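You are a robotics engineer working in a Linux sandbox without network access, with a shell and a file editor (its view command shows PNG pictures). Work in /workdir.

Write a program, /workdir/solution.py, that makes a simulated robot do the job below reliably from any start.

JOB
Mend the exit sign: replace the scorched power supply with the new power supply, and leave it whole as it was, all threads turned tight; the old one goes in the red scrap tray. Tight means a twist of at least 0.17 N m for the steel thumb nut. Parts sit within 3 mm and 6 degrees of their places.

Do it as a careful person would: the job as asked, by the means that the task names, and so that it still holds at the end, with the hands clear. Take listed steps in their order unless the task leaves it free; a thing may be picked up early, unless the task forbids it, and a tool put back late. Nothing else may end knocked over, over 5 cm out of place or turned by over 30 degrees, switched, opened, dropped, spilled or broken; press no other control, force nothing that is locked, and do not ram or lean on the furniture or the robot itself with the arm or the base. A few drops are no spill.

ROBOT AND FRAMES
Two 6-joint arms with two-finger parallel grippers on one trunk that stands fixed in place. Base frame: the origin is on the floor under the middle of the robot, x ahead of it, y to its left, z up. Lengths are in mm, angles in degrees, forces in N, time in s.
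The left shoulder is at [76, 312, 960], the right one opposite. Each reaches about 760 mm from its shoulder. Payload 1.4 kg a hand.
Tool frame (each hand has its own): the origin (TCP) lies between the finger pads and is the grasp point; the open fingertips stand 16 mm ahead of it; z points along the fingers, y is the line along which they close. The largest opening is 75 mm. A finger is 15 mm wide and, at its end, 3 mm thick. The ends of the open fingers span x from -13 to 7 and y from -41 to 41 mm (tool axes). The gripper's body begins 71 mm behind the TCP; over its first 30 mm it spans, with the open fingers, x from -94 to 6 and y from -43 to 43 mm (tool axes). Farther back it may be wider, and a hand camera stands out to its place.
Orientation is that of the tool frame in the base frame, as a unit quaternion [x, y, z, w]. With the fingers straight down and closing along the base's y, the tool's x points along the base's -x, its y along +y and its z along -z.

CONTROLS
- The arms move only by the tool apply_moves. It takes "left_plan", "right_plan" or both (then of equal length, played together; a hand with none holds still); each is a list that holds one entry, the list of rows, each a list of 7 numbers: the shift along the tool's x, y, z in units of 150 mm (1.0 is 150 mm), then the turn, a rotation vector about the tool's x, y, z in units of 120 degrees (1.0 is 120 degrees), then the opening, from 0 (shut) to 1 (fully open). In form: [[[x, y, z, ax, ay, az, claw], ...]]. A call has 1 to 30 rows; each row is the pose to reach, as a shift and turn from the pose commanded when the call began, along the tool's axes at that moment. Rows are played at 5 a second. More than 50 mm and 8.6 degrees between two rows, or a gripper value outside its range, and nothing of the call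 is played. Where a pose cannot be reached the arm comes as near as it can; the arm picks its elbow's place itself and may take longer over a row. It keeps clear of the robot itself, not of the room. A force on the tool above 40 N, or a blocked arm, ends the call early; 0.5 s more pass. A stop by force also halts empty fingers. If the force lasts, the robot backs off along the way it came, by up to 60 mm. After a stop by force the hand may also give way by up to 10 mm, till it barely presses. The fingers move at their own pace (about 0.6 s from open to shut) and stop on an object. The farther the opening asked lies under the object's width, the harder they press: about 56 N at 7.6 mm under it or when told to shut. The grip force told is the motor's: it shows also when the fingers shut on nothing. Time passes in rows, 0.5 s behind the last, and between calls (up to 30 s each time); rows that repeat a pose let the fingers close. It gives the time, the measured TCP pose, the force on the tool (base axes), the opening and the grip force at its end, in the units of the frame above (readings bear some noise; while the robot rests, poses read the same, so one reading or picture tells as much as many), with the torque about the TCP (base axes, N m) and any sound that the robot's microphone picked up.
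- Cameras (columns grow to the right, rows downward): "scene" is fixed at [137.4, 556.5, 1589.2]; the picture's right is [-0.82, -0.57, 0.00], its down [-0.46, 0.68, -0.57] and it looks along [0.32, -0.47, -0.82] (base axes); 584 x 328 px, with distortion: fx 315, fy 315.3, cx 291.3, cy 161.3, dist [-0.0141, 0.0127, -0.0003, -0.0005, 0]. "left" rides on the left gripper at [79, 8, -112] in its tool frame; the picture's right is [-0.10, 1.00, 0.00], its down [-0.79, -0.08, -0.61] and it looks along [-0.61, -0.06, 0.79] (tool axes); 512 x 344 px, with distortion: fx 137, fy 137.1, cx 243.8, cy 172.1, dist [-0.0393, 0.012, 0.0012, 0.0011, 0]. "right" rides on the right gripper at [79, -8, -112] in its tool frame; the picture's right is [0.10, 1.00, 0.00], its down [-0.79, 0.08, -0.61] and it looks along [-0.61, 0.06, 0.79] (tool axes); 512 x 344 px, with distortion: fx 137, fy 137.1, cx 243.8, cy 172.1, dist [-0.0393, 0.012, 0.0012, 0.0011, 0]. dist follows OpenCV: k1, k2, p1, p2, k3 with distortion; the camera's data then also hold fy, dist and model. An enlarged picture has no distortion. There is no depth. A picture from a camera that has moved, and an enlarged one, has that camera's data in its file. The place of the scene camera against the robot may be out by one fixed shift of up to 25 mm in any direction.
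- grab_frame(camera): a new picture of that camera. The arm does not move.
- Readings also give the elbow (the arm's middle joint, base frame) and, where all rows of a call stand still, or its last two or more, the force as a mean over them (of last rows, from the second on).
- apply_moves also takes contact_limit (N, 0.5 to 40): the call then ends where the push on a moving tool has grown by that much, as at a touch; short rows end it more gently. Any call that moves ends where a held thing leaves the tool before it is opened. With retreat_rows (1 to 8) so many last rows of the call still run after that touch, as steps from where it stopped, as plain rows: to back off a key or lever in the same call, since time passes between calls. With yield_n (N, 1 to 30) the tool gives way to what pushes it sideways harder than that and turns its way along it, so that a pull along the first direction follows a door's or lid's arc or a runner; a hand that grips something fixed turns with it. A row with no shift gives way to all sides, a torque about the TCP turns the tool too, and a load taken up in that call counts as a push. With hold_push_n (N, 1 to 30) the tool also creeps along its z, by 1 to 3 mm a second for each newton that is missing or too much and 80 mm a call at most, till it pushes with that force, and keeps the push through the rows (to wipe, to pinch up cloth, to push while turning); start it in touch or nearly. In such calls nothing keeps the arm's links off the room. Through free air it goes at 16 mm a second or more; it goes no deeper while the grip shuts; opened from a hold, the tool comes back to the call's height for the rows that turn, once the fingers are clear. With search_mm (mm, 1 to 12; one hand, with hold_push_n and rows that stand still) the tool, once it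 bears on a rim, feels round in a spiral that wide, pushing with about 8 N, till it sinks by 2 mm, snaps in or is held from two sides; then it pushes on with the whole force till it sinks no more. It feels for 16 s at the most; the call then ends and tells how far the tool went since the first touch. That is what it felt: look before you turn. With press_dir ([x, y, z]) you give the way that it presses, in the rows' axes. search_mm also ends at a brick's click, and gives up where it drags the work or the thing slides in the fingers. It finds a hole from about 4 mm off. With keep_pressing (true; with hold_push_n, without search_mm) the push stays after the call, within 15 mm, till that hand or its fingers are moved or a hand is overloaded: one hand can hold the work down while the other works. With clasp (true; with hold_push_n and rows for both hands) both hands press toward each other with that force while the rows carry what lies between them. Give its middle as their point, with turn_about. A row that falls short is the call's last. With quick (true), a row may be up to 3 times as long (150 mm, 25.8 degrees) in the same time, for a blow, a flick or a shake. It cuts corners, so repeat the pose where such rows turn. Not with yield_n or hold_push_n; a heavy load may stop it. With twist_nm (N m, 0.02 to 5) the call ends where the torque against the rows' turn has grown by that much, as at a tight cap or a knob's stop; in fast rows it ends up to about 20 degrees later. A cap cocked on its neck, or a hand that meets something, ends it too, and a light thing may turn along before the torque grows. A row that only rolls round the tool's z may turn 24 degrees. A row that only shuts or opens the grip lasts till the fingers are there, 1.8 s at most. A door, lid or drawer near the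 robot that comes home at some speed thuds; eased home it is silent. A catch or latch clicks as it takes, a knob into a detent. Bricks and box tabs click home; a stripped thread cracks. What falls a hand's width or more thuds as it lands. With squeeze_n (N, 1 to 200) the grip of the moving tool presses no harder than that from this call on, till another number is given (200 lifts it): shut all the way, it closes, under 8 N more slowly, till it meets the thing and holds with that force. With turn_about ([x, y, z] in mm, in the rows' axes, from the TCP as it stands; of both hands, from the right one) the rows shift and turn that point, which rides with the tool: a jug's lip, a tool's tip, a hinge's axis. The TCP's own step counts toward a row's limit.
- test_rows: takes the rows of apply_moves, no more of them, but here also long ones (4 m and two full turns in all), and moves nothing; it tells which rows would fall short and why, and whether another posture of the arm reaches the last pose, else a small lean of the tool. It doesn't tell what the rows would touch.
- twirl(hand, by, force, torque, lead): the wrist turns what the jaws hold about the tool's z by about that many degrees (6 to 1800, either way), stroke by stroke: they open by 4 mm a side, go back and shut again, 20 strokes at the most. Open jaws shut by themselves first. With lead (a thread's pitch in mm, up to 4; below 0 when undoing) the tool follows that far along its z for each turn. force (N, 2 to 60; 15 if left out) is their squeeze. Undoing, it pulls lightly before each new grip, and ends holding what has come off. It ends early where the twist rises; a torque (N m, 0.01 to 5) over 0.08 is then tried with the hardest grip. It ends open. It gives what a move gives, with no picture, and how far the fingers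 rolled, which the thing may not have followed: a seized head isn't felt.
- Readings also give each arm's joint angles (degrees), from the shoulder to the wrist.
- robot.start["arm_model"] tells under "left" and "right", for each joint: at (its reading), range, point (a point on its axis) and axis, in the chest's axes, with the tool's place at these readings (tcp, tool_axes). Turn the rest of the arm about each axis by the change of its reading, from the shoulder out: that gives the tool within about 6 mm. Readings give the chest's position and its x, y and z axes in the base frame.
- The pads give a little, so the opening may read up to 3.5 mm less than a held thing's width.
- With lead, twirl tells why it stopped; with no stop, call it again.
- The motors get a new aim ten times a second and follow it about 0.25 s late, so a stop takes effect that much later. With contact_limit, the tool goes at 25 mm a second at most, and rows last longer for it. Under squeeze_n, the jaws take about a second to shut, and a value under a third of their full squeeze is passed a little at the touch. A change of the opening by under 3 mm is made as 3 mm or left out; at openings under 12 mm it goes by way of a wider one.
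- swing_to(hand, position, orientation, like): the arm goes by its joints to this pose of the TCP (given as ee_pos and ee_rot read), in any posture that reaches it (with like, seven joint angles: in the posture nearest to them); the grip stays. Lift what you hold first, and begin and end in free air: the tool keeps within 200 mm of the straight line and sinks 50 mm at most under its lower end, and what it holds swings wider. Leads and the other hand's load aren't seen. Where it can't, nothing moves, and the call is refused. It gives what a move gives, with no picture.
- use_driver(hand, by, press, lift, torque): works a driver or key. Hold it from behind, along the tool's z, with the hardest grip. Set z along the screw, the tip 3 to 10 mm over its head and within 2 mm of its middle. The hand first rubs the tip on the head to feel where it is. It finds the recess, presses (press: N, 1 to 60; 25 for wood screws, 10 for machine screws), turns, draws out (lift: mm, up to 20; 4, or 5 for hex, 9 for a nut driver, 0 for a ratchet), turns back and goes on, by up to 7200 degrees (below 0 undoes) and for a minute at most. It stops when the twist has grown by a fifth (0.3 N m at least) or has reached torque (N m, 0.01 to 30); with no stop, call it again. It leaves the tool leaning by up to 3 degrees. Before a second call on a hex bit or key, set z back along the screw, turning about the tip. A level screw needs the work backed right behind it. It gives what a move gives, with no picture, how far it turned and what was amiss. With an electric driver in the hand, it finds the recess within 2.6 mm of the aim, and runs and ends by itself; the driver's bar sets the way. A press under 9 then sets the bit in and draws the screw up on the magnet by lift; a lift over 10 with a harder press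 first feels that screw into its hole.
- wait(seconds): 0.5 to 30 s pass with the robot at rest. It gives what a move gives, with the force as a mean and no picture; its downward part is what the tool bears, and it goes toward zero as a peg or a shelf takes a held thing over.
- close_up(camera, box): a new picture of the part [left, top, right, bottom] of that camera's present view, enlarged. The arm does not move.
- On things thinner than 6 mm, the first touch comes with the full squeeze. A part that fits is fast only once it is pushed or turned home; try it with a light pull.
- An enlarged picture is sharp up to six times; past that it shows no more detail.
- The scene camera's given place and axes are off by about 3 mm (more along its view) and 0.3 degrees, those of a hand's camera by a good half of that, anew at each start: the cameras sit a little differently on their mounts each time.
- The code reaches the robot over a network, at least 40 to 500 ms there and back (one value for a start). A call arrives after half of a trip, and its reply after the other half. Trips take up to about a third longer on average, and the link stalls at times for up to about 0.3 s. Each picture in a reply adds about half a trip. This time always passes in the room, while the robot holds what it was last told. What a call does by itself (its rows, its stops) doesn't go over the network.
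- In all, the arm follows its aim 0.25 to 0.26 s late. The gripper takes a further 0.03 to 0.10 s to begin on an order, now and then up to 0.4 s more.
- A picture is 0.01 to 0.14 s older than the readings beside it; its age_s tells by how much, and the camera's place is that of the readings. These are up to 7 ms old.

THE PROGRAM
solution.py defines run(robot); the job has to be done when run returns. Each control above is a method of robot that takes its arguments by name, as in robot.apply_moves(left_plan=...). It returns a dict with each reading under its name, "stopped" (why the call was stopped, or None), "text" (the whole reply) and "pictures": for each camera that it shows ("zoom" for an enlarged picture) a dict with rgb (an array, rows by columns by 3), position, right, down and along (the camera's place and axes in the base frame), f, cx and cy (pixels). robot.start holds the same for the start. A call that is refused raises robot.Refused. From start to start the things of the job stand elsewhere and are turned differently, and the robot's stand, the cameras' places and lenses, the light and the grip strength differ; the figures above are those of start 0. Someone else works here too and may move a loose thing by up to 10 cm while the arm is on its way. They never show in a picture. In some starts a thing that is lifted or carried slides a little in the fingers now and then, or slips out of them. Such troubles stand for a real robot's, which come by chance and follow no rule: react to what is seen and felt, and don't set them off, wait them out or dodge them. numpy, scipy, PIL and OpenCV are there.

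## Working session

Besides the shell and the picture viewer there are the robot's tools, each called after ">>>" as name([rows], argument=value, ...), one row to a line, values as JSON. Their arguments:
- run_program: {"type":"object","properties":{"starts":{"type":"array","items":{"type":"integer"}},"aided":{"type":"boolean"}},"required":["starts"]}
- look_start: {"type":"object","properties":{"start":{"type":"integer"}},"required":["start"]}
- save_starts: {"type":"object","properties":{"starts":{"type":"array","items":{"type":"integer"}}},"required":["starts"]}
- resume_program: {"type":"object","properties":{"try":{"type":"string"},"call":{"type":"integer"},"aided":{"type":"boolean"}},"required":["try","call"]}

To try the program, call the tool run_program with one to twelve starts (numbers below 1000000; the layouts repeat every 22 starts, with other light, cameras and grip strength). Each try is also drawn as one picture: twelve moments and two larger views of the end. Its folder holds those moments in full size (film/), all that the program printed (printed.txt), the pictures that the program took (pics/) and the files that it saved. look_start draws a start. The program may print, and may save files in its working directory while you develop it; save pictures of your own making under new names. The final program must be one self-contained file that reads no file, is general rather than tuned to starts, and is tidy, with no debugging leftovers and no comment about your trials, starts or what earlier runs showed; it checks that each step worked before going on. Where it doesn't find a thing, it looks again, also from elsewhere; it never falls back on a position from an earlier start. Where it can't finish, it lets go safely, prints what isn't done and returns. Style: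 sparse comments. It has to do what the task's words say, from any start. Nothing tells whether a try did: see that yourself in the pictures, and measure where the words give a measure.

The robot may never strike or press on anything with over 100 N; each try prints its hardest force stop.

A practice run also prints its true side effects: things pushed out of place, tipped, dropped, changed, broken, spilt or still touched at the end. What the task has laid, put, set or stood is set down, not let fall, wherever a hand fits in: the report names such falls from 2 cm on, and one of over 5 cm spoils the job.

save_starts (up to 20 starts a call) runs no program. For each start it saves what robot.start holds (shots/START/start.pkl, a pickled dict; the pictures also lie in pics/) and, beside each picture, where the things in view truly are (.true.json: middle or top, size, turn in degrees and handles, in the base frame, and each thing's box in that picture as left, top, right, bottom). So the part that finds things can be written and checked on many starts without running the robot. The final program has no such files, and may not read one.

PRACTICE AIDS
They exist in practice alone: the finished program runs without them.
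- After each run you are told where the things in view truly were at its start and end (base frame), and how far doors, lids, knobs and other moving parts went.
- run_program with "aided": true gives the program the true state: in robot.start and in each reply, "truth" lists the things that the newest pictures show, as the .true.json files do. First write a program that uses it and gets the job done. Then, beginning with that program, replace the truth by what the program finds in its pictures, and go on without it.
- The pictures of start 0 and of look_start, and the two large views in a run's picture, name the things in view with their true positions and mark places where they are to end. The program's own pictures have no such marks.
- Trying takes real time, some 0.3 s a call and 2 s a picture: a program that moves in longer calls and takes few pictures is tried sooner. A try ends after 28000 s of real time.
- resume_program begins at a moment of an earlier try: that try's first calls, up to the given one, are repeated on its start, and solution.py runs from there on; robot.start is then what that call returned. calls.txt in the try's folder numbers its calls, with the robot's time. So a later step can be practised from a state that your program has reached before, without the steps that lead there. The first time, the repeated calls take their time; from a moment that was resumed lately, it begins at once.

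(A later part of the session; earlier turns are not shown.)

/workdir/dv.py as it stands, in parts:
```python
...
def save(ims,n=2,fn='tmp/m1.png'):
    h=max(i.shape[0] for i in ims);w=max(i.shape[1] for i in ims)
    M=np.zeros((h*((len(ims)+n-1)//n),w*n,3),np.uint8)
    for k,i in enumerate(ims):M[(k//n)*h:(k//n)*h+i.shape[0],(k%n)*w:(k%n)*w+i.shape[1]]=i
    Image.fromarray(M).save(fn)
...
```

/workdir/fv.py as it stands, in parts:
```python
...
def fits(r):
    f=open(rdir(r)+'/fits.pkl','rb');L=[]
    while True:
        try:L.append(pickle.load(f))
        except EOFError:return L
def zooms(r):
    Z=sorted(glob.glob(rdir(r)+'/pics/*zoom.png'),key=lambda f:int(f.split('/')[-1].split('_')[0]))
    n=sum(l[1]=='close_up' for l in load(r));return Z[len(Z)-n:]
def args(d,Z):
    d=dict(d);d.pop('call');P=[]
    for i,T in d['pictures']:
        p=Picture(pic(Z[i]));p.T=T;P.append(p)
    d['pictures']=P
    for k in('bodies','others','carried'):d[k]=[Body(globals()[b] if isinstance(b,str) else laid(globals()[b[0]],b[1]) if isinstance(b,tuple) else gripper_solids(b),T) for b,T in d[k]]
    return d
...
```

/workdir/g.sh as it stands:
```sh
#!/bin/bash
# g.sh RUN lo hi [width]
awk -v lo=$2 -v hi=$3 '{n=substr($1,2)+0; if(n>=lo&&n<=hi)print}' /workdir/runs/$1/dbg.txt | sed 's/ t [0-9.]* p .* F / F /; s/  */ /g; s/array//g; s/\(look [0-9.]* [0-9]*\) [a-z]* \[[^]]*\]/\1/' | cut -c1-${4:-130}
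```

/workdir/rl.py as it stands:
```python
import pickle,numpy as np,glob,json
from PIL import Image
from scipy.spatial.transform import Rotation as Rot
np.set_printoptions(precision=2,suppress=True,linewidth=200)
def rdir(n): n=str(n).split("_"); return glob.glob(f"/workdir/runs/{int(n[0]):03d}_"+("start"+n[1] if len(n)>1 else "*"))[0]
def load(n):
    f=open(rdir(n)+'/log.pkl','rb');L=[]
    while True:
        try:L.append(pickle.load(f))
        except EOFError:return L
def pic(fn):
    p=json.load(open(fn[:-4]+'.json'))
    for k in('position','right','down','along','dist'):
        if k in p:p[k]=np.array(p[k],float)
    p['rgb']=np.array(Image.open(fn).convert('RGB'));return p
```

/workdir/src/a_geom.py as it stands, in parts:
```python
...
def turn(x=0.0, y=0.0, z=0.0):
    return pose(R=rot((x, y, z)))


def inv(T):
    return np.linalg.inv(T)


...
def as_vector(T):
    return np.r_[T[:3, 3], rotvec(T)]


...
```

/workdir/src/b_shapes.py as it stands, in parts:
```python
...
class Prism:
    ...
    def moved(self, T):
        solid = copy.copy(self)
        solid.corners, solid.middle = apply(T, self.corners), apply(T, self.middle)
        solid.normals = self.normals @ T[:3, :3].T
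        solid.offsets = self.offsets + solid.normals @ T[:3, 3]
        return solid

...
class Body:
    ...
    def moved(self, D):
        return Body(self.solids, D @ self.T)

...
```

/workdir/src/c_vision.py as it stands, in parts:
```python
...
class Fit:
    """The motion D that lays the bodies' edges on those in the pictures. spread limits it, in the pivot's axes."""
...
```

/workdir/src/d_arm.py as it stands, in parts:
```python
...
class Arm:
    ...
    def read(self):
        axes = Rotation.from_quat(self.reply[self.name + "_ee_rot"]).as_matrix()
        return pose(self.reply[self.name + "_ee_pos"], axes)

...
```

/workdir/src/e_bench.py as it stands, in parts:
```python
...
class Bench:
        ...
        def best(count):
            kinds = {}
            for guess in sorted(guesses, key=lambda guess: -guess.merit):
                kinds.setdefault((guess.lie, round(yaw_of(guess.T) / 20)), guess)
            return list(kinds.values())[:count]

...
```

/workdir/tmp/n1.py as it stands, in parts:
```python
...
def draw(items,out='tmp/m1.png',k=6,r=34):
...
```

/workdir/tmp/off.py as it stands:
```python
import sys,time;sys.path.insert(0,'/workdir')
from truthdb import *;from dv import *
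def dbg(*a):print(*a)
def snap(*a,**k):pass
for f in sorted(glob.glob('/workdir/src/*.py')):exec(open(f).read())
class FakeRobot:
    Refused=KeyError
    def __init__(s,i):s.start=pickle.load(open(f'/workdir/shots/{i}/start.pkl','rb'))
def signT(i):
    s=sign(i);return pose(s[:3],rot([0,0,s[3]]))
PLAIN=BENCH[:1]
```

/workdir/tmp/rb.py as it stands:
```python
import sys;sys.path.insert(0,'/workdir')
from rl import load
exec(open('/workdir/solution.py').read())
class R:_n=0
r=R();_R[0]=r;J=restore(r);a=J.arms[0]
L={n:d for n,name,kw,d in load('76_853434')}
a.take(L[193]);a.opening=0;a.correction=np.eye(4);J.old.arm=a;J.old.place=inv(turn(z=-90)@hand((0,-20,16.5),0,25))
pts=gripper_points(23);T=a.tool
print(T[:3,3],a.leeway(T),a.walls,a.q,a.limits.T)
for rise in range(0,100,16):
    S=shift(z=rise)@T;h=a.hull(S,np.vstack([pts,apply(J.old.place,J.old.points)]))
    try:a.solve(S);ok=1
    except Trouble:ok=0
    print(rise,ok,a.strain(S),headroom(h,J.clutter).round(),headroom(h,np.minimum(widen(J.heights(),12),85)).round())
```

```bash
cd /workdir && for d in runs/0[4-7]*_start*; do [ -f $d/dbg.txt ] || continue; awk -v r=$(basename $d) '/DONE take off the hood/{on=1} /DONE put the scorched/{on=0} on&&/plan scorched/&&!p{p=1; match($0,/array\(\[[^]]*\]\), [0-9]+/); printf "%s %s %s |", r, $5, substr($0,RSTART+6,RLENGTH-6)} on&&/ down /&&!d{d=1; printf "%s", substr(last,1,150)} on&&/scorched supply/&&/fit/{last=$0} END{if(p)print ""}' $d/dbg.txt; done | sed 's/  */ /g' | cut -c1-170 | tail -75; grep -m3 "scorched supply" runs/074_start138/dbg.txt | cut -c1-250
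```

```text
040_start61 0.44 [ 3., -0., 26.]), 20 |[152] fit90 scorched supply 0.84 62 [-0.34 -0.06 0.11 -0.07 0.25 -0.19]
040_start62 10.44 [-3., -0., 26.]), 20 |[153] fit92 scorched supply 0.9 64 [-1.27 1.34 -2.07 1.23 1.2 0.32]
040_start64 5.3 [24., -0., 26.]), 25 |[156] fit87 scorched supply 0.81 69 [-1.1 0.21 2.37 0.07 0.21 -0.09]
040_start65 0.02 [ 3., -0., 26.]), 20 |[148] fit152 scorched supply 0.87 64 [-0.14 0.09 0.6 0.2 0.12 0.17]
040_start66 10.79 [-3., -0., 26.]), 20 |[157] fit92 scorched supply 0.92 68 [-0.74 0.83 0.42 -0.12 -0.05 0.43]
040_start67 6.69 [25., -0., 25.]), 30 |[151] fit88 scorched supply 0.69 67 [-0.37 0.32 0.36 0.37 0.29 -0. ]
040_start68 7.17 [-24., -0., 26.]), 25 |[150] fit83 scorched supply 0.9 33 [0.22 0.24 0.32 0.05 0.03 0.03]
040_start74 1.38 [14., -0., 26.]), 25 |[150] fit146 scorched supply 0.67 56 [ 0.45 -0.07 0.78 0.11 -0.12 -0.01]
041_start62 10.82 [-3., -0., 26.]), 20 |[159] fit89 scorched supply 0.95 64 [ 0.01 0.2 0.31 -0.09 -0.18 0.44]
041_start67 6.7 [25., -0., 25.]), 30 |[163] fit96 scorched supply 0.66 64 [-0.48 0.56 1.31 -0.06 -0.1 -0.34]
041_start71 0.0 [ 3., -0., 26.]), 20 |[151] fit94 scorched supply 0.85 64 [-0.42 -0.06 0.1 0.1 0.46 0.36]
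042_start100 2.65 [24., -0., 26.]), 25 |[151] fit152 scorched supply 0.71 56 [ 0.11 -0.16 1.18 -0.19 -0.28 -0.01]
043_start101 0.63 [ 3., -0., 26.]), 20 |[186] fit255 scorched supply 0.82 57 [ 0.09 0.08 0.6 0.04 0.38 -0.08]
043_start102 10.44 [-3., -0., 26.]), 20 |[159] fit92 scorched supply 0.98 71 [-0.45 0.63 -0.29 0.39 0.01 0.5 ]
043_start103 10.35 [-3., -0., 26.]), 20 |[152] fit87 scorched supply 0.95 60 [-0.03 0.06 -0.33 -0.21 -0.29 0.47]
043_start104 7.63 [25., -0., 25.]), 30 |[161] fit153 scorched supply 0.72 65 [-1.13 1.17 1.24 3.62 3.16 0.19]
043_start105 0.51 [ 3., -0., 26.]), 20 |[168] fit95 scorched supply 0.83 60 [-0.17 -0.04 0.03 -0.03 0.43 0.12]
043_start107 1.92 [ 2., -0., 26.]), 12 |[170] fit164 scorched supply 0.9 55 [ 0.1 0.22 0.51 0.17 -0.3 0.15]
043_start108 6.35 [25., -0., 25.]), 30 |[151] fit86 scorched supply 0.71 57 [-0.42 0.07 1.1 0.25 0.19 0.12]
043_start109 0.02 [ 3., -0., 26.]), 20 |[152] fit150 scorched supply 0.9 67 [ 0.38 -0.04 -0.34 0.15 0.01 -0.03]
043_start110 10.79 [-3., -0., 26.]), 20 |[151] fit86 scorched supply 0.94 70 [-0.79 0.95 0.34 0.08 -0.06 0.48]
047_start111 6.75 [25., -0., 25.]), 30 |[158] fit193 scorched supply 0.65 61 [ 0.14 0.03 0.48 0.01 -0.01 -0.42]
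047_start112 7.15 [-24., -0., 26.]), 25 |[153] fit85 scorched supply 0.91 34 [-0.11 -0.14 0.23 -0.09 0.08 0.05]
048_start113 9.24 [26., -0., 25.]), 35 |[157] fit97 scorched supply 0.84 47 [-0.84 1.17 1.49 0.81 0.68 -0.34]
048_start114 0.02 [ 3., -0., 26.]), 20 |[151] fit88 scorched supply 0.78 58 [-0.49 0.13 -0.1 0.45 0.81 0.13]
048_start115 0.01 [ 3., -0., 26.]), 20 |[156] fit92 scorched supply 0.82 63 [ 0.09 -0. -0.07 -0.07 0.09 0.11]
048_start116 4.68 [24., -0., 26.]), 25 |[155] fit93 scorched supply 0.74 67 [ 0.01 -0.07 0.59 -0.07 -0.22 0.28]
048_start117 11.6 [-3., -0., 26.]), 20 |[149] fit151 scorched supply 0.95 77 [ 0.13 -0.08 0.08 0.09 0.04 0.34]
048_start118 1.38 [14., -0., 26.]), 25 |[151] fit88 scorched supply 0.67 48 [ 0.11 0.06 0.62 0.08 -0.11 0.06]
048_start119 0.02 [ 3., -0., 26.]), 20 |[156] fit155 scorched supply 0.83 65 [-0.43 0.21 0.34 0.27 0.39 0.07]
048_start120 7.8 [-24., -0., 26.]), 25 |[155] fit90 scorched supply 0.97 36 [-0.23 -0.18 0.65 -0.41 0.57 0.26]
048_start121 0.0 [ 3., -0., 26.]), 20 |[155] fit92 scorched supply 0.78 60 [-0.32 0.1 0.03 0.23 0.31 0.02]
048_start122 3.14 [24., -0., 26.]), 25 |[152] fit153 scorched supply 0.71 63 [ 0.33 -0.34 0.79 -0.2 -0.22 -0.03]
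049_start123 0.57 [ 3., -0., 26.]), 20 |[164] fit171 scorched supply 0.89 64 [-0.17 0.14 0.31 0.1 0.16 0.12]
049_start127 0.46 [ 3., -0., 26.]), 20 |[159] fit90 scorched supply 0.78 57 [-0.46 -0.01 0.2 -0.1 0.25 0.29]
051_start124 10.64 [-3., -0., 26.]), 20 |[154] fit83 scorched supply 0.95 66 [-0.31 0.58 -0.33 0.12 0.09 0.32]
051_start125 9.7 [26., -0., 25.]), 35 |[184] fit561 scorched supply 0.73 67 [ 1.81 -0.65 -2.25 -2.24 -6.17 -0.13]
051_start126 8.94 [26., -0., 25.]), 35 |[156] fit255 scorched supply 0.64 73 [-1.04 0.77 0.99 0.45 0.57 -0.26]
051_start128 10.79 [-3., -0., 26.]), 20 |[151] fit89 scorched supply 0.95 67 [-0.41 0.46 0.24 -0.09 -0.18 0.63]
051_start129 10.64 [-3., -0., 26.]), 20 |[182] fit367 scorched supply 0.92 61 [ 0.04 0.29 -0.22 0.06 -0.07 0.54]
051_start130 6.35 [25., -0., 25.]), 30 |[155] fit84 scorched supply 0.85 69 [-0.24 0.02 0.48 0.09 0.26 0.24]
051_start131 0.02 [ 3., -0., 26.]), 20 |[154] fit156 scorched supply 0.85 65 [-0.26 -0.02 -0.03 0.08 0.03 -0.03]
051_start132 10.79 [-3., -0., 26.]), 20 |[153] fit177 scorched supply 0.89 63 [-0.6 0.9 0.15 -0. -0.15 0.47]
051_start136 0.06 [ 3., -0., 26.]), 20 |[151] fit88 scorched supply 0.82 60 [-0.51 0.25 0.25 0.41 0.74 0.06]
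051_start141 0.02 [ 3., -0., 26.]), 20 |[152] fit151 scorched supply 0.78 57 [-0.54 0.05 0.32 0.15 -0.01 -0.01]
055_start150 10.82 [-3., -0., 26.]), 20 |[151] fit87 scorched supply 0.92 61 [ 0.11 -0.06 -0.48 -0.06 -0.07 0.7 ]
055_start163 0.02 [ 3., -0., 26.]), 20 |[152] fit180 scorched supply 0.76 54 [-0.75 -0.1 0.35 0.12 0.3 -0.08]
057_start135 9.72 [26., -0., 25.]), 35 |[150] fit89 scorched supply 0.85 32 [-0.16 0.45 0.43 0.28 0.1 -0.26]
057_start137 0.0 [ 3., -0., 26.]), 20 |[169] fit357 scorched supply 0.84 62 [-0.5 -0. -2.91 0.09 0.67 0.14]
057_start138 6.79 [25., -0., 25.]), 30 |[155] fit89 scorched supply 0.67 69 [-0.68 0.56 1.5 0.25 0.13 -0.01]
057_start139 11.54 [-3., -0., 26.]), 20 |[150] fit184 scorched supply 0.97 80 [-0.41 0.41 -0.09 0.25 0.21 0.12]
057_start140 1.38 [14., -0., 26.]), 25 |[151] fit83 scorched supply 0.71 56 [-0.02 0.07 1.08 0.34 0.24 -0.14]
057_start142 9.19 [-24., -0., 26.]), 25 |[151] fit85 scorched supply 0.91 35 [ 0.54 0.32 0.01 -0.13 0.02 0.25]
057_start143 0.0 [ 3., -0., 26.]), 20 |[172] fit302 scorched supply 0.83 56 [ 1.01 -0.74 -1.05 -2.34 -2.6 -0.02]
057_start144 2.82 [24., -0., 26.]), 25 |[156] fit93 scorched supply 0.61 47 [-0.92 1.33 -1.71 3.81 1.93 0.68]
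057_start145 0.79 [ 3., -0., 26.]), 20 |[165] fit188 scorched supply 0.83 61 [-0.18 0.09 0.42 0.08 0.08 -0.13]
057_start146 10.59 [-3., -0., 26.]), 20 |[212] fit1766 scorched supply 0.94 64 [-0.28 0.36 0.35 0.1 -0.08 0.42]
057_start147 9.98 [26., -0., 25.]), 35 |[156] fit98 scorched supply 0.79 78 [-0.63 0.33 0.41 0.54 0.51 0.14]
057_start148 8.33 [25., -0., 25.]), 30 |[154] fit184 scorched supply 0.73 65 [-0.59 0.53 1.13 1. 1.03 -0.23]
058_start149 0.51 [ 3., -0., 26.]), 20 |[165] fit88 scorched supply 0.76 55 [-0.81 -0.19 -0.22 0.03 0.54 -0.01]
058_start151 1.95 [ 2., -0., 26.]), 12 |[171] fit284 scorched supply 0.89 57 [ 0.01 0.17 0.74 0.03 -0.01 0.18]
058_start152 4.57 [24., -0., 26.]), 25 |[168] fit93 scorched supply 0.77 59 [ 0.14 0.02 0.89 0.01 -0. -0.24]
058_start153 0.02 [ 3., -0., 26.]), 20 |[172] fit192 scorched supply 0.77 59 [-0.69 0.03 0.48 0.15 0.18 0.16]
058_start154 10.79 [-3., -0., 26.]), 20 |[151] fit86 scorched supply 0.92 69 [-0.6 0.5 -0.12 -0.16 -0.03 0.28]
058_start155 6.52 [25., -0., 25.]), 30 |[154] fit84 scorched supply 0.77 69 [-0.09 -0.03 1.32 0.47 0.84 -0.25]
058_start156 7.19 [-24., -0., 26.]), 25 |[155] fit88 scorched supply 0.94 34 [ 0.08 0.34 0.02 -0.01 -0.07 0.06]
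058_start158 0.07 [ 3., -0., 26.]), 20 |[151] fit91 scorched supply 0.8 60 [-1.05 0.41 0.3 0.62 1.46 0.09]
058_start159 0.01 [ 3., -0., 26.]), 20 |[201] fit480 scorched supply 0.84 68 [ 0.21 -0.07 -2.38 0.07 0.45 0.02]
058_start162 1.38 [14., -0., 26.]), 25 |[152] fit90 scorched supply 0.73 50 [ 2.27 -0.9 -5.58 -4.22 -10.81 0.16]
073_start156 7.18 [-24., -0., 26.]), 25 |[154] fit87 scorched supply 0.97 34 [ 0.29 0.53 0.51 -0.22 0.05 0.1 ]
073_start853434 8.44 [-24., -0., 26.]), 25 |[156] fit94 scorched supply 0.93 35 [-0.16 -0.14 0.25 -0.08 0.18 0.04]
074_start138 6.79 [25., -0., 25.]), 30 |[153] fit88 scorched supply 0.73 71 [-0.19 0.17 1.8 0.08 0.14 -0.13]
074_start155 6.51 [25., -0., 25.]), 30 |[152] fit86 scorched supply 0.73 66 [ 0.27 -0.33 1.29 0.43 0.5 0.08]
074_start156382 6.79 [25., -0., 25.]), 30 |[152] fit93 scorched supply 0.7 71 [-0.5 0.36 1.05 0.35 0.2 0.16]
074_start853434 8.31 [-24., -0., 26.]), 25 |[204] fit592 scorched supply 0.8 34 [ 0.28 -2.32 -2.63 -0.86 1.25 -0.66]
[20] plan scorched supply 6.79 22 [('right', array([25., -0., 25.]), 30, array([325.,  -9.]), -44, 46)]
[142] plan scorched supply 6.79 22 [('right', array([25., -0., 25.]), 30, array([325.,  -9.]), -44, 46)]
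[145]   fit84 scorched supply 0.89 39 [-0.07  0.16 -0.35 -0.05 -0.02 -0.22]
```

```bash
cd /workdir && ./g.sh 076_start853434 0 9999 170 | grep -vE "fit[0-9]+ (look|fingers)" | head -50; cd tmp/w && python3 ../rb.py
```

```text
[178] find scrap tray [(0.97, (0, 0, 0), 1, ([361., -47., 0., 0., -0., 86.]))] [([360.0, -46.6, 15.0], -4, 0)]
[179] plan scorched supply 18.62 22 [('left', ([-24., -0., 26.]), 25, ([ 204., -126.]), 105, 15), ('right', ([-14., -0., 26.]), 25, ([361., -47.]), -4, -94)]
[180] route inf 111.56 [300, 300] 0
[181] arrived [ 0.3 1.77 1.48 0.28 -0.11 -0.25]
[182] fit15 scorched supply 0.77 31 [ 0.38 -1.08 0.58 -0.44 -0.07 -0.12]
[183] down [ 3.75 5.38 25.03 2.36 -0.34 -0.55] F [-1.6, -1.0, 8.1] T [0.22, -0.22, 0.03] w 23.1 32.5 
[184] TROUBLE the place for the scorched supply is not free
[188] plan scorched supply 23.08 22 [('left', ([-23., 0., 25.]), 25, ([216., -6.]), 75, -15), ('right', ([-23., -0., 26.]), 20, ([361., -47.]), -4, -94)]
[189] route -144.97 238.81 [np.int64(120), np.int64(32)] 0
[190] arrived [ 3.16 2.55 5.52 0.73 -0.57 0.08]
[191] fit28 scorched supply 0.77 20 [-0.07 -0.39 0.2 -0.06 0.06 0.01]
[192] down [ 9.92 10.67 22.83 2.79 -2.02 0.49] F [-0.7, -0.1, 6.7] T [0.06, -0.22, 0.0] w 23.1 30.9 
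[193] TROUBLE the place for the scorched supply is not free
[197] plan scorched supply 23.03 22 [('left', ([-23., 0., 25.]), 26, ([ 252., -102.]), 90, 0), ('right', ([-23., -0., 26.]), 20, ([361., -47.]), 11, -79)]
[198] TROUBLE the left hand's way is blocked
[202] plan scorched supply 24.52 22 [('left', ([-23., 0., 25.]), 26, ([ 12., -162.]), 0, -90), ('right', ([23., -0., 26.]), 20, ([361., -47.]), -169, -79)]
[203] TROUBLE the left hand's way is blocked
[207] plan scorched supply 27.4 22 [('left', ([-23., 0., 25.]), 26, ([ -84., -162.]), 0, -90), ('right', ([23., -0., 26.]), 20, ([361., -47.]), -169, -79)]
[208] TROUBLE the left hand's way is blocked
[212] plan scorched supply 30.31 22 [('left', ([-23., 0., 25.]), 26, ([ 144., -174.]), 15, -75), ('right', ([23., -0., 26.]), 20, ([361., -47.]), -169, -79)]
[213] TROUBLE the left hand's way is blocked
[217] plan scorched supply 30.41 22 [('left', ([-23., 0., 25.]), 26, ([ 288., -162.]), 15, -75), ('right', ([ 3., -0., 26.]), 20, ([342., -33.]), -79, 11)]
[218] TROUBLE the left hand's way is blocked
[222] plan scorched supply 34.43 22 [('left', ([-23., 0., 25.]), 26, ([ -24., -198.]), 0, -90), ('right', ([23., -0., 26.]), 20, ([361., -47.]), -169, -79)]
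[223] TROUBLE the left hand's way is blocked
[219.01 -18.93  63.76] 153.5849872658442 [534. 216.] [ 43.71  68.49  39.6   49.11 106.08  34.37] [[-146.    -86.     27.72  -86.      4.   -116.  ]
 [ 171.    116.    173.     86.    176.    116.  ]]
0 1 0.36540504378342104 37.0 8.0
16 1 2.3002077580528217 53.0 24.0
32 1 7.617251464184901 69.0 40.0
48 0 inf 85.0 56.0
64 0 inf 101.0 72.0
80 0 inf 117.0 88.0
96 0 inf 133.0 104.0
```

```bash
cd /workdir && ./g.sh 074_start853434 138 183 170 | grep -vE "fit[0-9]+ (look|fingers)" | head -40; sed -n 165,183p runs/074_start853434/calls.txt | cut -c1-150; cat dev.py devlog.py | head -80
```

```text
[138] arrived [-0.62 1.08 -0.03 0.36 -0.19 -0.13]
[139] fit83 hood 0.96 225 [ 0.32 -0.01 -0.26 0.05 -0.09 0. ]
[139] label 3.6 5.44
[141] fit85 hood 0.93 257 [ 0.31 0.02 -0.24 0.15 -0.09 -0.02]
[141] label 3.34 5.42
[141] reach hood [ 1.02 0.01 -0.37]
[143] route inf 127.78 [300, 300] 0
[144] !! apply_moves None stopped in row 5 (left hand): the held thing left the tool; the commanded pose is now the measured one None
[144] TROUBLE stopped in row 5 (left hand): the held thing left the tool; the commanded pose is now the measured one
[148] route inf 122.26 [300, 300] 0
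[149] arrived [ 0.18 1.97 -1.29 -0.34 0.29 -0.15]
[154] find hood [(0.92, (0, 0, 0), 90, ([-3., -2., 30., 0., -0., -0.]))] [([-3.3, -2.6, 48.0], -1, 2)]
[155] label 3.92 5.53
[155] plan hood 13.83 22 [('right', ([56., -0., 32.]), 35, ([396., -78.]), -105, -15)]
[155] route inf 289.18 [300, 300] 0
[156] arrived [ 0.06 0.01 1.43 0.57 -0.18 -0.24]
[157] route inf 100.51 [300, 300] 0
[158] arrived [-0.85 -0.67 -0.83 -0.22 -0.14 -0.1 ]
[159] fit104 hood 0.99 215 [-5.43 -2.16 4.19 0.55 -1.52 -1.18]
[159] label 4.3 4.87
[161] fit107 hood 1.0 191 [ 1. 0.12 -0.04 -0.12 0.04 -0.05]
[161] label 0.0 0.0
[161] reach hood [ 0.1 -0.41 -0.95]
[163] route -132.18 138.91 [300, 300] 0
[165] arrived [0.91 7.68 5.49 1.6 0.04 0.09]
[166] fit110 hood 0.98 159 [-0.11 0.23 0.14 -0.12 0.05 0.29]
[167] down [ 1.38 2.89 0.75 0.73 -0.44 -0.01] F [-2.4, 1.5, 7.9] T [-0.14, 0.18, 0.02] w 55.6 26.4 
[169] fit113 hood 0.94 180 [-0.04 1.24 0.54 -0.05 -0.02 -0.02]
[169] label 0.83 0.99
[169] CKPT s6_
[169] DONE take off the hood cpu 41.89 time 560.2
[169] plan scorched supply 8.31 22 [('left', ([-24., -0., 26.]), 25, ([272., -53.]), 33, -57)]
[169] route inf 70.77 [300, 300] 0
[170] arrived [-1.09 -0.48 -2.2 -0.72 0.19 -0.27]
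[170] route inf 79.66 [300, 300] 0
[171] arrived [-0.08 -0.52 -0.61 -0.2 0.05 0.04]
[172] fit115 scorched supply 1.0 51 [-0.05 0.05 -0. 0.08 -0.31 0.04]
[174] fit117 scorched supply 0.98 45 [0.07 0.06 0.05 0. 0.06 0.15]
[174] reach scorched supply [0.1 0.63 1.11]
[177] !! apply_moves pop None None
165 554.3 s apply_moves
166 554.4 s close_up
167 557.6 s apply_moves
168 560.2 s apply_moves
169 560.3 s close_up
170 565.0 s apply_moves
171 571.2 s apply_moves
172 571.3 s close_up
173 573.6 s apply_moves
174 573.7 s close_up
175 575.4 s apply_moves
176 577.2 s apply_moves
177 580.1 s apply_moves
178 586.3 s apply_moves
179 586.4 s close_up
180 586.8 s close_up
181 587.1 s close_up
182 588.3 s wait
183 589.4 s wait


np.set_printoptions(precision=2,suppress=True,linewidth=200)
_dbg=open('dbg.txt','w')
_R=[None]
def dbg(*a):
    print(f'[{_R[0]._n-1 if _R[0] else 0}]',*[round(float(x),2) if isinstance(x,(float,np.floating)) else x for x in a],file=_dbg,flush=True)
def show(A,tag=''):
    L=A.reply;n=A.name
    dbg(tag,'t',L['time'],'p',A.tool[:3,3],'q',A.q.round(1),'lag',A.q_command-A.q,'F',L[n+'_contact_force'],'T',L[n+'_wrist_torque'],'w',L[n+'_width'],L[n+'_grasp_force'],L['stopped'] or '',*[(k,v) for k,v in L.items() if 'sound' in k or 'hear' in k])
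_fits=open('fits.pkl','wb');_nfit=[0]
def logfit(a):
    def body(b):
        if len(b.solids)==1 and b.solids[0] is BENCH[0]:return 'PLAIN',b.T
        for k in('HOOD','CLAMP','NUT','SUPPLY','SCORCHED','TRAY','BENCH','BOARD','WALL'):
            if b.solids is globals().get(k):return k,b.T
        for k,m in(('CLAMP',BLACK),('NUT',STEEL),('SUPPLY',BLUE),('HOOD',GREEN)):
            if b.solids[0].surfaces[-1]//2 in(m,MIRROR if m==STEEL else m):return next((k,l) for l in LIES[m] if np.allclose(laid(globals()[k],l)[1].corners,b.solids[1].corners)),b.T
        return float(2*abs(b.solids[-8].corners[0,1])),b.T
    d={k:v for k,v in a.items() if k!='self'}
    for k in('bodies','others','carried'):d[k]=[body(b) for b in d[k]]
    d['pictures']=[(p.id,p.T) for p in d['pictures']];d['call']=_R[0]._n-1
    _pk.dump(d,_fits);_fits.flush();_nfit[0]+=1;return _nfit[0]-1
def snap(F,tag='',*a):
    dbg(f'  fit{F.id}',tag,float(F.share),F.count,*a)
def tru(key):
    S=known_sign(_R[0])
    if not isinstance(key,str):return sorted(tru(key.name.split()[-1]),key=lambda t:norm(t[0]-key.T[:3,3]))[:1]
    return [(apply(inv(S),t['centre']).round(1).tolist(),round(float(wrap(t['yaw']-yaw_of(S)))),t['tilt']) for t in getattr(_R[0],'__dict__').get('truth',[]) if key in t['name'] and 'tilt' in t]
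def _plain(o,memo):
    if isinstance(o,Logged):return ('@robot',)
    if isinstance(o,list):
        for k in('HOOD','CLAMP','NUT','SUPPLY','SCORCHED','TRAY'):
            if o is globals().get(k):return ('@g',k)
        return [_plain(x,memo) for x in o]
    if isinstance(o,tuple):return ('@t',[_plain(x,memo) for x in o])
    if isinstance(o,dict):return {k:_plain(v,memo) for k,v in o.items() if k not in('pictures','truth')}
    if hasattr(o,'__dict__') and type(o).__name__ in globals():
        if id(o) in memo:return ('@ref',id(o))
        memo[id(o)]=1
        return ('@o',type(o).__name__,id(o),{k:_plain(v,memo) for k,v in o.__dict__.items() if k not in('rgb','features','debug')})
    return o
def _unplain(o,robot,memo):
    if isinstance(o,list):return [_unplain(x,robot,memo) for x in o]
    if isinstance(o,dict):return {k:_unplain(v,robot,memo) for k,v in o.items()}
    if isinstance(o,tuple):
        if o[0]=='@robot':return robot
        if o[0]=='@g':return globals()[o[1]]
        if o[0]=='@t':return tuple(_unplain(x,robot,memo) for x in o[1])
        if o[0]=='@ref':return memo[o[1]]
        x=memo[o[2]]=object.__new__(globals()[o[1]]);x.__dict__.update({k:_unplain(v,robot,memo) for k,v in o[3].items()});return x
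    return o
def ckpt(tag,state):
    _pk.dump((_R[0]._n,_R[0].key,_plain(state,{})),open(f'ck_{_R[0]._n-1}_{tag}.pkl','wb'));dbg('CKPT',tag)
def restore(robot):
    import base64,zlib
    n,robot.key,s=_pk.loads(zlib.decompress(base64.b64decode(CKPT)));robot._n=n;return _unplain(s,robot,{})
def dump_chart(B,tag):
    im=np.stack([np.clip(B.heights()*3,0,255),B.bare*160,np.clip(B.clutter*2,0,255)],-1).astype(np.uint8)
    cv2.imwrite(f'chart_{_R[0]._n-1}_{tag}.png',np.ascontiguousarray(im.transpose(1,0,2)[::-1]))
def why():
    import sys,traceback
    e=sys.exc_info()[1]
    return str(e) if isinstance(e,Trouble) else 'VALUEERROR '+traceback.format_exc()
import pickle as _pk, time as _tm
class Logged:
    def __init__(s,r):
        s._r=r; s.key=None; _R[0]=s; s.start=r.start; s.Refused=r.Refused; s._f=open('log.pkl','wb'); s._n=0; s._k=0; s._put('start',{},r.start)
    def _put(s,name,kw,rep):
        d={k:v for k,v in rep.items() if k!='pictures'}
        _pk.dump((s._n,name,kw,d),s._f); s._f.flush(); s._n+=1
        if 'truth' in rep: s.truth=rep['truth'];s.key=sign_from(s.truth) if s.key is None else s.key
        if name!='close_up' and (rep.get('heard') or rep.get('stopped')) or rep.get('refused'):dbg('!!',name,rep.get('heard'),rep.get('stopped'),rep.get('refused'))
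    def __getattr__(s,name):
        f=getattr(s._r,name)
        def call(**kw):
            try: rep=f(**kw)
            except s.Refused as e:
                s._put(name,kw,{'refused':str(e)}); raise
            s._put(name,kw,rep)
```

```bash
cd /workdir && ls runs/076_start853434/ | head -30; ls runs/076_start853434/film; cat fv.py | head -60; cat tmp/ev.py | head -40
```

```text
calls.txt
chart_179_survey.png
chart_188_survey.png
chart_197_survey.png
chart_202_survey.png
chart_207_survey.png
chart_212_survey.png
chart_217_survey.png
chart_222_survey.png
dbg.txt
film
film.png
fits.pkl
log.pkl
pics
printed.txt
solution.py
00_580s.png
01_580s.png
02_614s.png
03_614s.png
04_614s.png
05_614s.png
06_648s.png
07_648s.png
08_648s.png
09_648s.png
10_671s.png
11_671s.png
exec(open('/workdir/tmp/off.py').read())
def fits(r):
    f=open(rdir(r)+'/fits.pkl','rb');L=[]
    while True:
        try:L.append(pickle.load(f))
        except EOFError:return L
def zooms(r):
    Z=sorted(glob.glob(rdir(r)+'/pics/*zoom.png'),key=lambda f:int(f.split('/')[-1].split('_')[0]))
    n=sum(l[1]=='close_up' for l in load(r));return Z[len(Z)-n:]
def args(d,Z):
    d=dict(d);d.pop('call');P=[]
    for i,T in d['pictures']:
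        p=Picture(pic(Z[i]));p.T=T;P.append(p)
    d['pictures']=P
    for k in('bodies','others','carried'):d[k]=[Body(globals()[b] if isinstance(b,str) else laid(globals()[b[0]],b[1]) if isinstance(b,tuple) else gripper_solids(b),T) for b,T in d[k]]
    return d
if __name__=='__main__':
    ims=[]
    for a in sys.argv[1:]:
        if a[0]=='r':L=fits(a[1:]);Z=zooms(a[1:]);r=a;continue
        d=args(L[int(a)],Z);F=Fit(**d)
        for p in d['pictures']:ims.append(draw(p,[F],1.5 if len(sys.argv)<7 else 1,f'{r} {a} {F.share:.2f} {F.count}'))
    save(ims,2 if len(sys.argv)<7 else 3)
"""python3 tmp/ev.py out.pkl runs... : replays all single-picture fits"""
import sys;out=sys.argv[1];runs=sys.argv[2:];sys.argv=['x'];__name__='x'
exec(open('/workdir/fv.py').read())
def logfit(a):return 0
res={}
for r in runs:
    L=fits(r);Z=zooms(r)
    for k,d in enumerate(L):
        b=d['bodies'][0][0]
        if isinstance(b,float):continue
        F=Fit(**args(d,Z));res[r,k]=(b,F.share,F.count,gap(d['pivot'],F.D@d['pivot']),d['within'])
pickle.dump(res,open(out,'wb'))
```

```bash
cd /workdir && sed -n 95,202p src/c_vision.py
```

```text
        points, outs, inner, facing = (column[shown] for column in columns)
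        uv = picture.project(points)
        along = unit(picture.project(points + 0.1 * np.cross(outs, unit(points - eye))) - uv)
        normal = along[:, ::-1] * (1, -1)
        across = (normal * (picture.project(points + 0.1 * outs) - uv)).sum(1)
        normal *= np.sign(across)[:, None]
        pixel = 0.1 / np.maximum(np.abs(across), 1e-3)

        offsets = np.array([-3.5, -1.0, 1.2, 4.0])[:, None] * pixel + np.array([0, 0, 0.3, 0.3])[:, None]
        depth, surface = cast(bodies + others, eye, unit(points + offsets[..., None] * outs - eye).reshape(-1, 3))
        depth, surface = depth.reshape(4, -1) - norm(points - eye), surface.reshape(4, -1)
        inner, surface = (s - s % 2 * np.isin(s // 2, TOP_LIKE_SIDES) for s in (inner, surface))
        outer = surface[2]
        step = LOOK[outer // 2] - LOOK[inner // 2]
        weights = step / (SPREAD[outer // 2] ** 2 + SPREAD[inner // 2] ** 2)
        contrast = (weights * step).sum(1)
        sure = contrast > 2.5
        keep = ((surface[0] == inner) & (surface[1] == inner) & (outer != inner) & (surface[3] == outer)
                & (depth[1] > -6 - 8 * pixel) & ((depth[2] > -2 - 4 * pixel) | (inner // 2 == outer // 2))
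                & (sure | (reach <= 6)))
        self.points, self.normal, self.sure = points[keep], normal[keep], sure[keep]
        self.weights = weights[keep] / np.maximum(contrast[keep], 1e-6)[:, None]
        self.inner, self.outer = inner[keep], outer[keep]  #DEV
        # A face seen at a grazing angle may glare and lose its colour.
        self.glaring = (facing[keep] < 0.4) & (reach <= 6)
        self.search(uv[keep], reach)

    def profile(self, image, uv, offsets):
        line = uv[:, None] + offsets[:, None] * self.normal[:, None]
        along = self.normal[:, None, ::-1] * (1, -1)
        return sum(sample(image, line + k * along) for k in (-1.3, 0, 1.3)) / 3

    def search(self, uv, reach):
        level = self.profile(self.picture.features, uv, np.arange(-reach - 3, reach + 4))
        change = (level[:, 3:-1] + level[:, 4:] - level[:, 1:-3] - level[:, :-4]) / 2
        step = (change * self.weights[:, None]).sum(-1)
        self.sure &= ~self.glaring | (step.max(1) > 0.2)
        step = np.where(self.sure[:, None], step, norm(change / (0.9, 0.45, 0.6)))
        peak = (step[:, 1:-1] >= step[:, :-2]) & (step[:, 1:-1] >= step[:, 2:]) & (step[:, 1:-1] > 0.16)
        t = np.arange(-reach, reach + 1)
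        score = np.where(peak, np.minimum(step[:, 1:-1], 0.5) * (1 - 0.5 * np.abs(t) / reach), 0)
        uv = uv + t[score.argmax(1), None] * self.normal
        fine = np.arange(-3, 3.01, 0.5)
        for _ in range(2):
            rgb = self.profile(self.picture.rgb, uv, fine)
            # The edge lies where the inner colour fades just as the outer one comes in.
            ends = np.stack([rgb[:, :3].mean(1), rgb[:, -3:].mean(1)], 1)
            gram = ends @ ends.transpose(0, 2, 1)
            gram += 0.04 * gram.mean((1, 2), keepdims=True) + np.eye(2)
            rates = np.linalg.solve(gram, ends @ np.diff(rgb, axis=1).transpose(0, 2, 1))
            slope = np.maximum(-rates[:, 0], 0) * np.maximum(rates[:, 1], 0)
            uv = uv + ((slope @ (fine[1:] - 0.25)) / (slope.sum(1) + 1e-6))[:, None] * self.normal
        self.uv, self.found = uv, score.max(1) > 0

    def errors(self, D, pivot):
        """Pixel errors after the motion D, and their slopes for a further motion in the pivot's axes."""
        points = apply(D, self.points)
        at = self.picture.project(points)
        pull = np.stack([((self.picture.project(points + 0.01 * axis) - at) * self.normal).sum(1) / 0.01
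                         for axis in pivot[:3, :3].T], 1)
        twist = np.radians(np.cross(apply(inv(pivot), points), pull))
        return ((self.uv - at) * self.normal).sum(1), np.hstack([pull, twist])


class Fit:
    """The motion D that lays the bodies' edges on those in the pictures. spread limits it, in the pivot's axes."""

    def __init__(self, pictures, bodies, pivot, spread, within, others=(), carried=()):
        self.id = logfit(locals())  #DEV
        spread = np.asarray(spread, float)
        self.D, self.share, self.count, self.sought, self.covariance = np.eye(4), 0.0, 0, 1, np.diag(spread ** 2)
        widest = np.clip(within / min(picture.pixel_size(pivot[:3, 3]) for picture in pictures), 5, 40)
        for reach in np.geomspace(widest, 2, int(np.log(widest / 2) * 2) + 2).round().astype(int):
            around = list(others) + [body.moved(self.D) for body in carried]
            edges = [Edges(picture, [body.moved(self.D) for body in bodies], around, reach) for picture in pictures]
            found, sure = np.concatenate([e.found for e in edges]), np.concatenate([e.sure for e in edges])
            if len(found) < 8:
                if reach > 6:
                    continue
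                return
            begin = inv(self.D)
            for scale in np.geomspace(max(reach * 0.6, 0.8), max(reach * 0.15, 0.5), 5):
                at = self.D @ pivot
                error, J = (np.concatenate(column) for column in zip(*[e.errors(self.D @ begin, at) for e in edges]))
                weight = found * np.where(sure, 1, 0.6) / (1 + (error / scale) ** 2) ** 2 / (2 * scale) ** 2
                H = (J.T * weight) @ J + np.diag(spread ** -2.0)
                pulled = (J.T * weight) @ error - as_vector(inv(pivot) @ at) / spread ** 2
                self.D = as_pose(as_vector(at @ as_pose(np.linalg.solve(H, pulled)) @ inv(pivot)))
        good = found & (np.abs(error) < 1.2)
        self.count, self.sought = int(good.sum()), len(good)
        self.share = np.average(good, weights=np.where(sure, 1, 0.25))
        axes = np.kron(np.eye(2), at[:3, :3])
        self.covariance = axes @ np.linalg.inv(H) @ axes.T
        self.debug = edges, self.D @ begin, good, error  #DEV


def best_fit(pictures, bodies, pivot, ranges, others, carried=()):
    """Tries ever wider ranges (spread, within, and a motion to begin with), and keeps a later fit if clearly better."""
    best = None
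    for spread, within, *begin in ranges:
        D = begin[0] if begin else np.eye(4)
        fit = Fit(pictures, [body.moved(D) for body in bodies], pivot, spread, within, others, carried)
        fit.D = fit.D @ D
        if best is None or fit.share > best.share + 0.07:
            best = fit
        if best.share > (0.78 if begin else 0.88):
            break
    return best
```

```bash
cd /workdir && cat > tmp/sw.py <<'E'
import sys;A=sys.argv[1:];sys.argv=['x'];__name__='x'
exec(open('/workdir/fv.py').read())
def logfit(a):return 0
ims=[]
for a in A:
    if a[0]=='r':L=fits(a[1:]);Z=zooms(a[1:]);r=a;continue
    k=int(a)
    while L[k-1]['call']==L[k]['call'] and L[k-1]['bodies'][0][0]==L[k]['bodies'][0][0]:k-=1
    d=args(L[k],Z);pads=d['pivot'];b=d['bodies'][0];out=[];best=None
    for s in (0,10,-10,22,-22,35,-35,50,-50):
        D=pads@turn(y=s)@inv(pads)
        F=Fit(d['pictures'],[b.moved(D)],pads,(3,1,4,1,5,1),6,d['others'])
        v=as_vector(inv(pads)@F.D@D@pads);out.append(f'{s}:{F.share:.2f}/{F.count}->{v[4]:.0f}')
        if best is None or F.share>best.share:best=F
    print(r,k,*out);ims.append(draw(d['pictures'][0],[best],1.2,f'{r} {k}'))
save(ims,3)
E
python3 tmp/sw.py r76_853434 15 28 r74_853434 592
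```

```text
r76_853434 15 0:0.82/33->1 10:0.82/33->9 -10:0.68/34->-9 22:0.74/31->21 -22:0.56/24->-23 35:0.39/12->35 -35:0.59/24->-33 50:0.62/42->48 -50:0.27/12->-50
r76_853434 28 0:0.78/20->0 10:0.83/19->10 -10:0.69/24->-11 22:0.83/18->21 -22:0.64/17->-23 35:0.44/8->35 -35:0.62/17->-34 50:0.64/29->48 -50:0.39/6->-50
r74_853434 591 0:0.70/29->1 10:0.51/24->11 -10:0.63/33->-11 22:0.51/18->22 -22:0.57/25->-21 35:0.36/13->35 -35:0.61/27->-34 50:0.44/17->51 -50:0.32/16->-49
```

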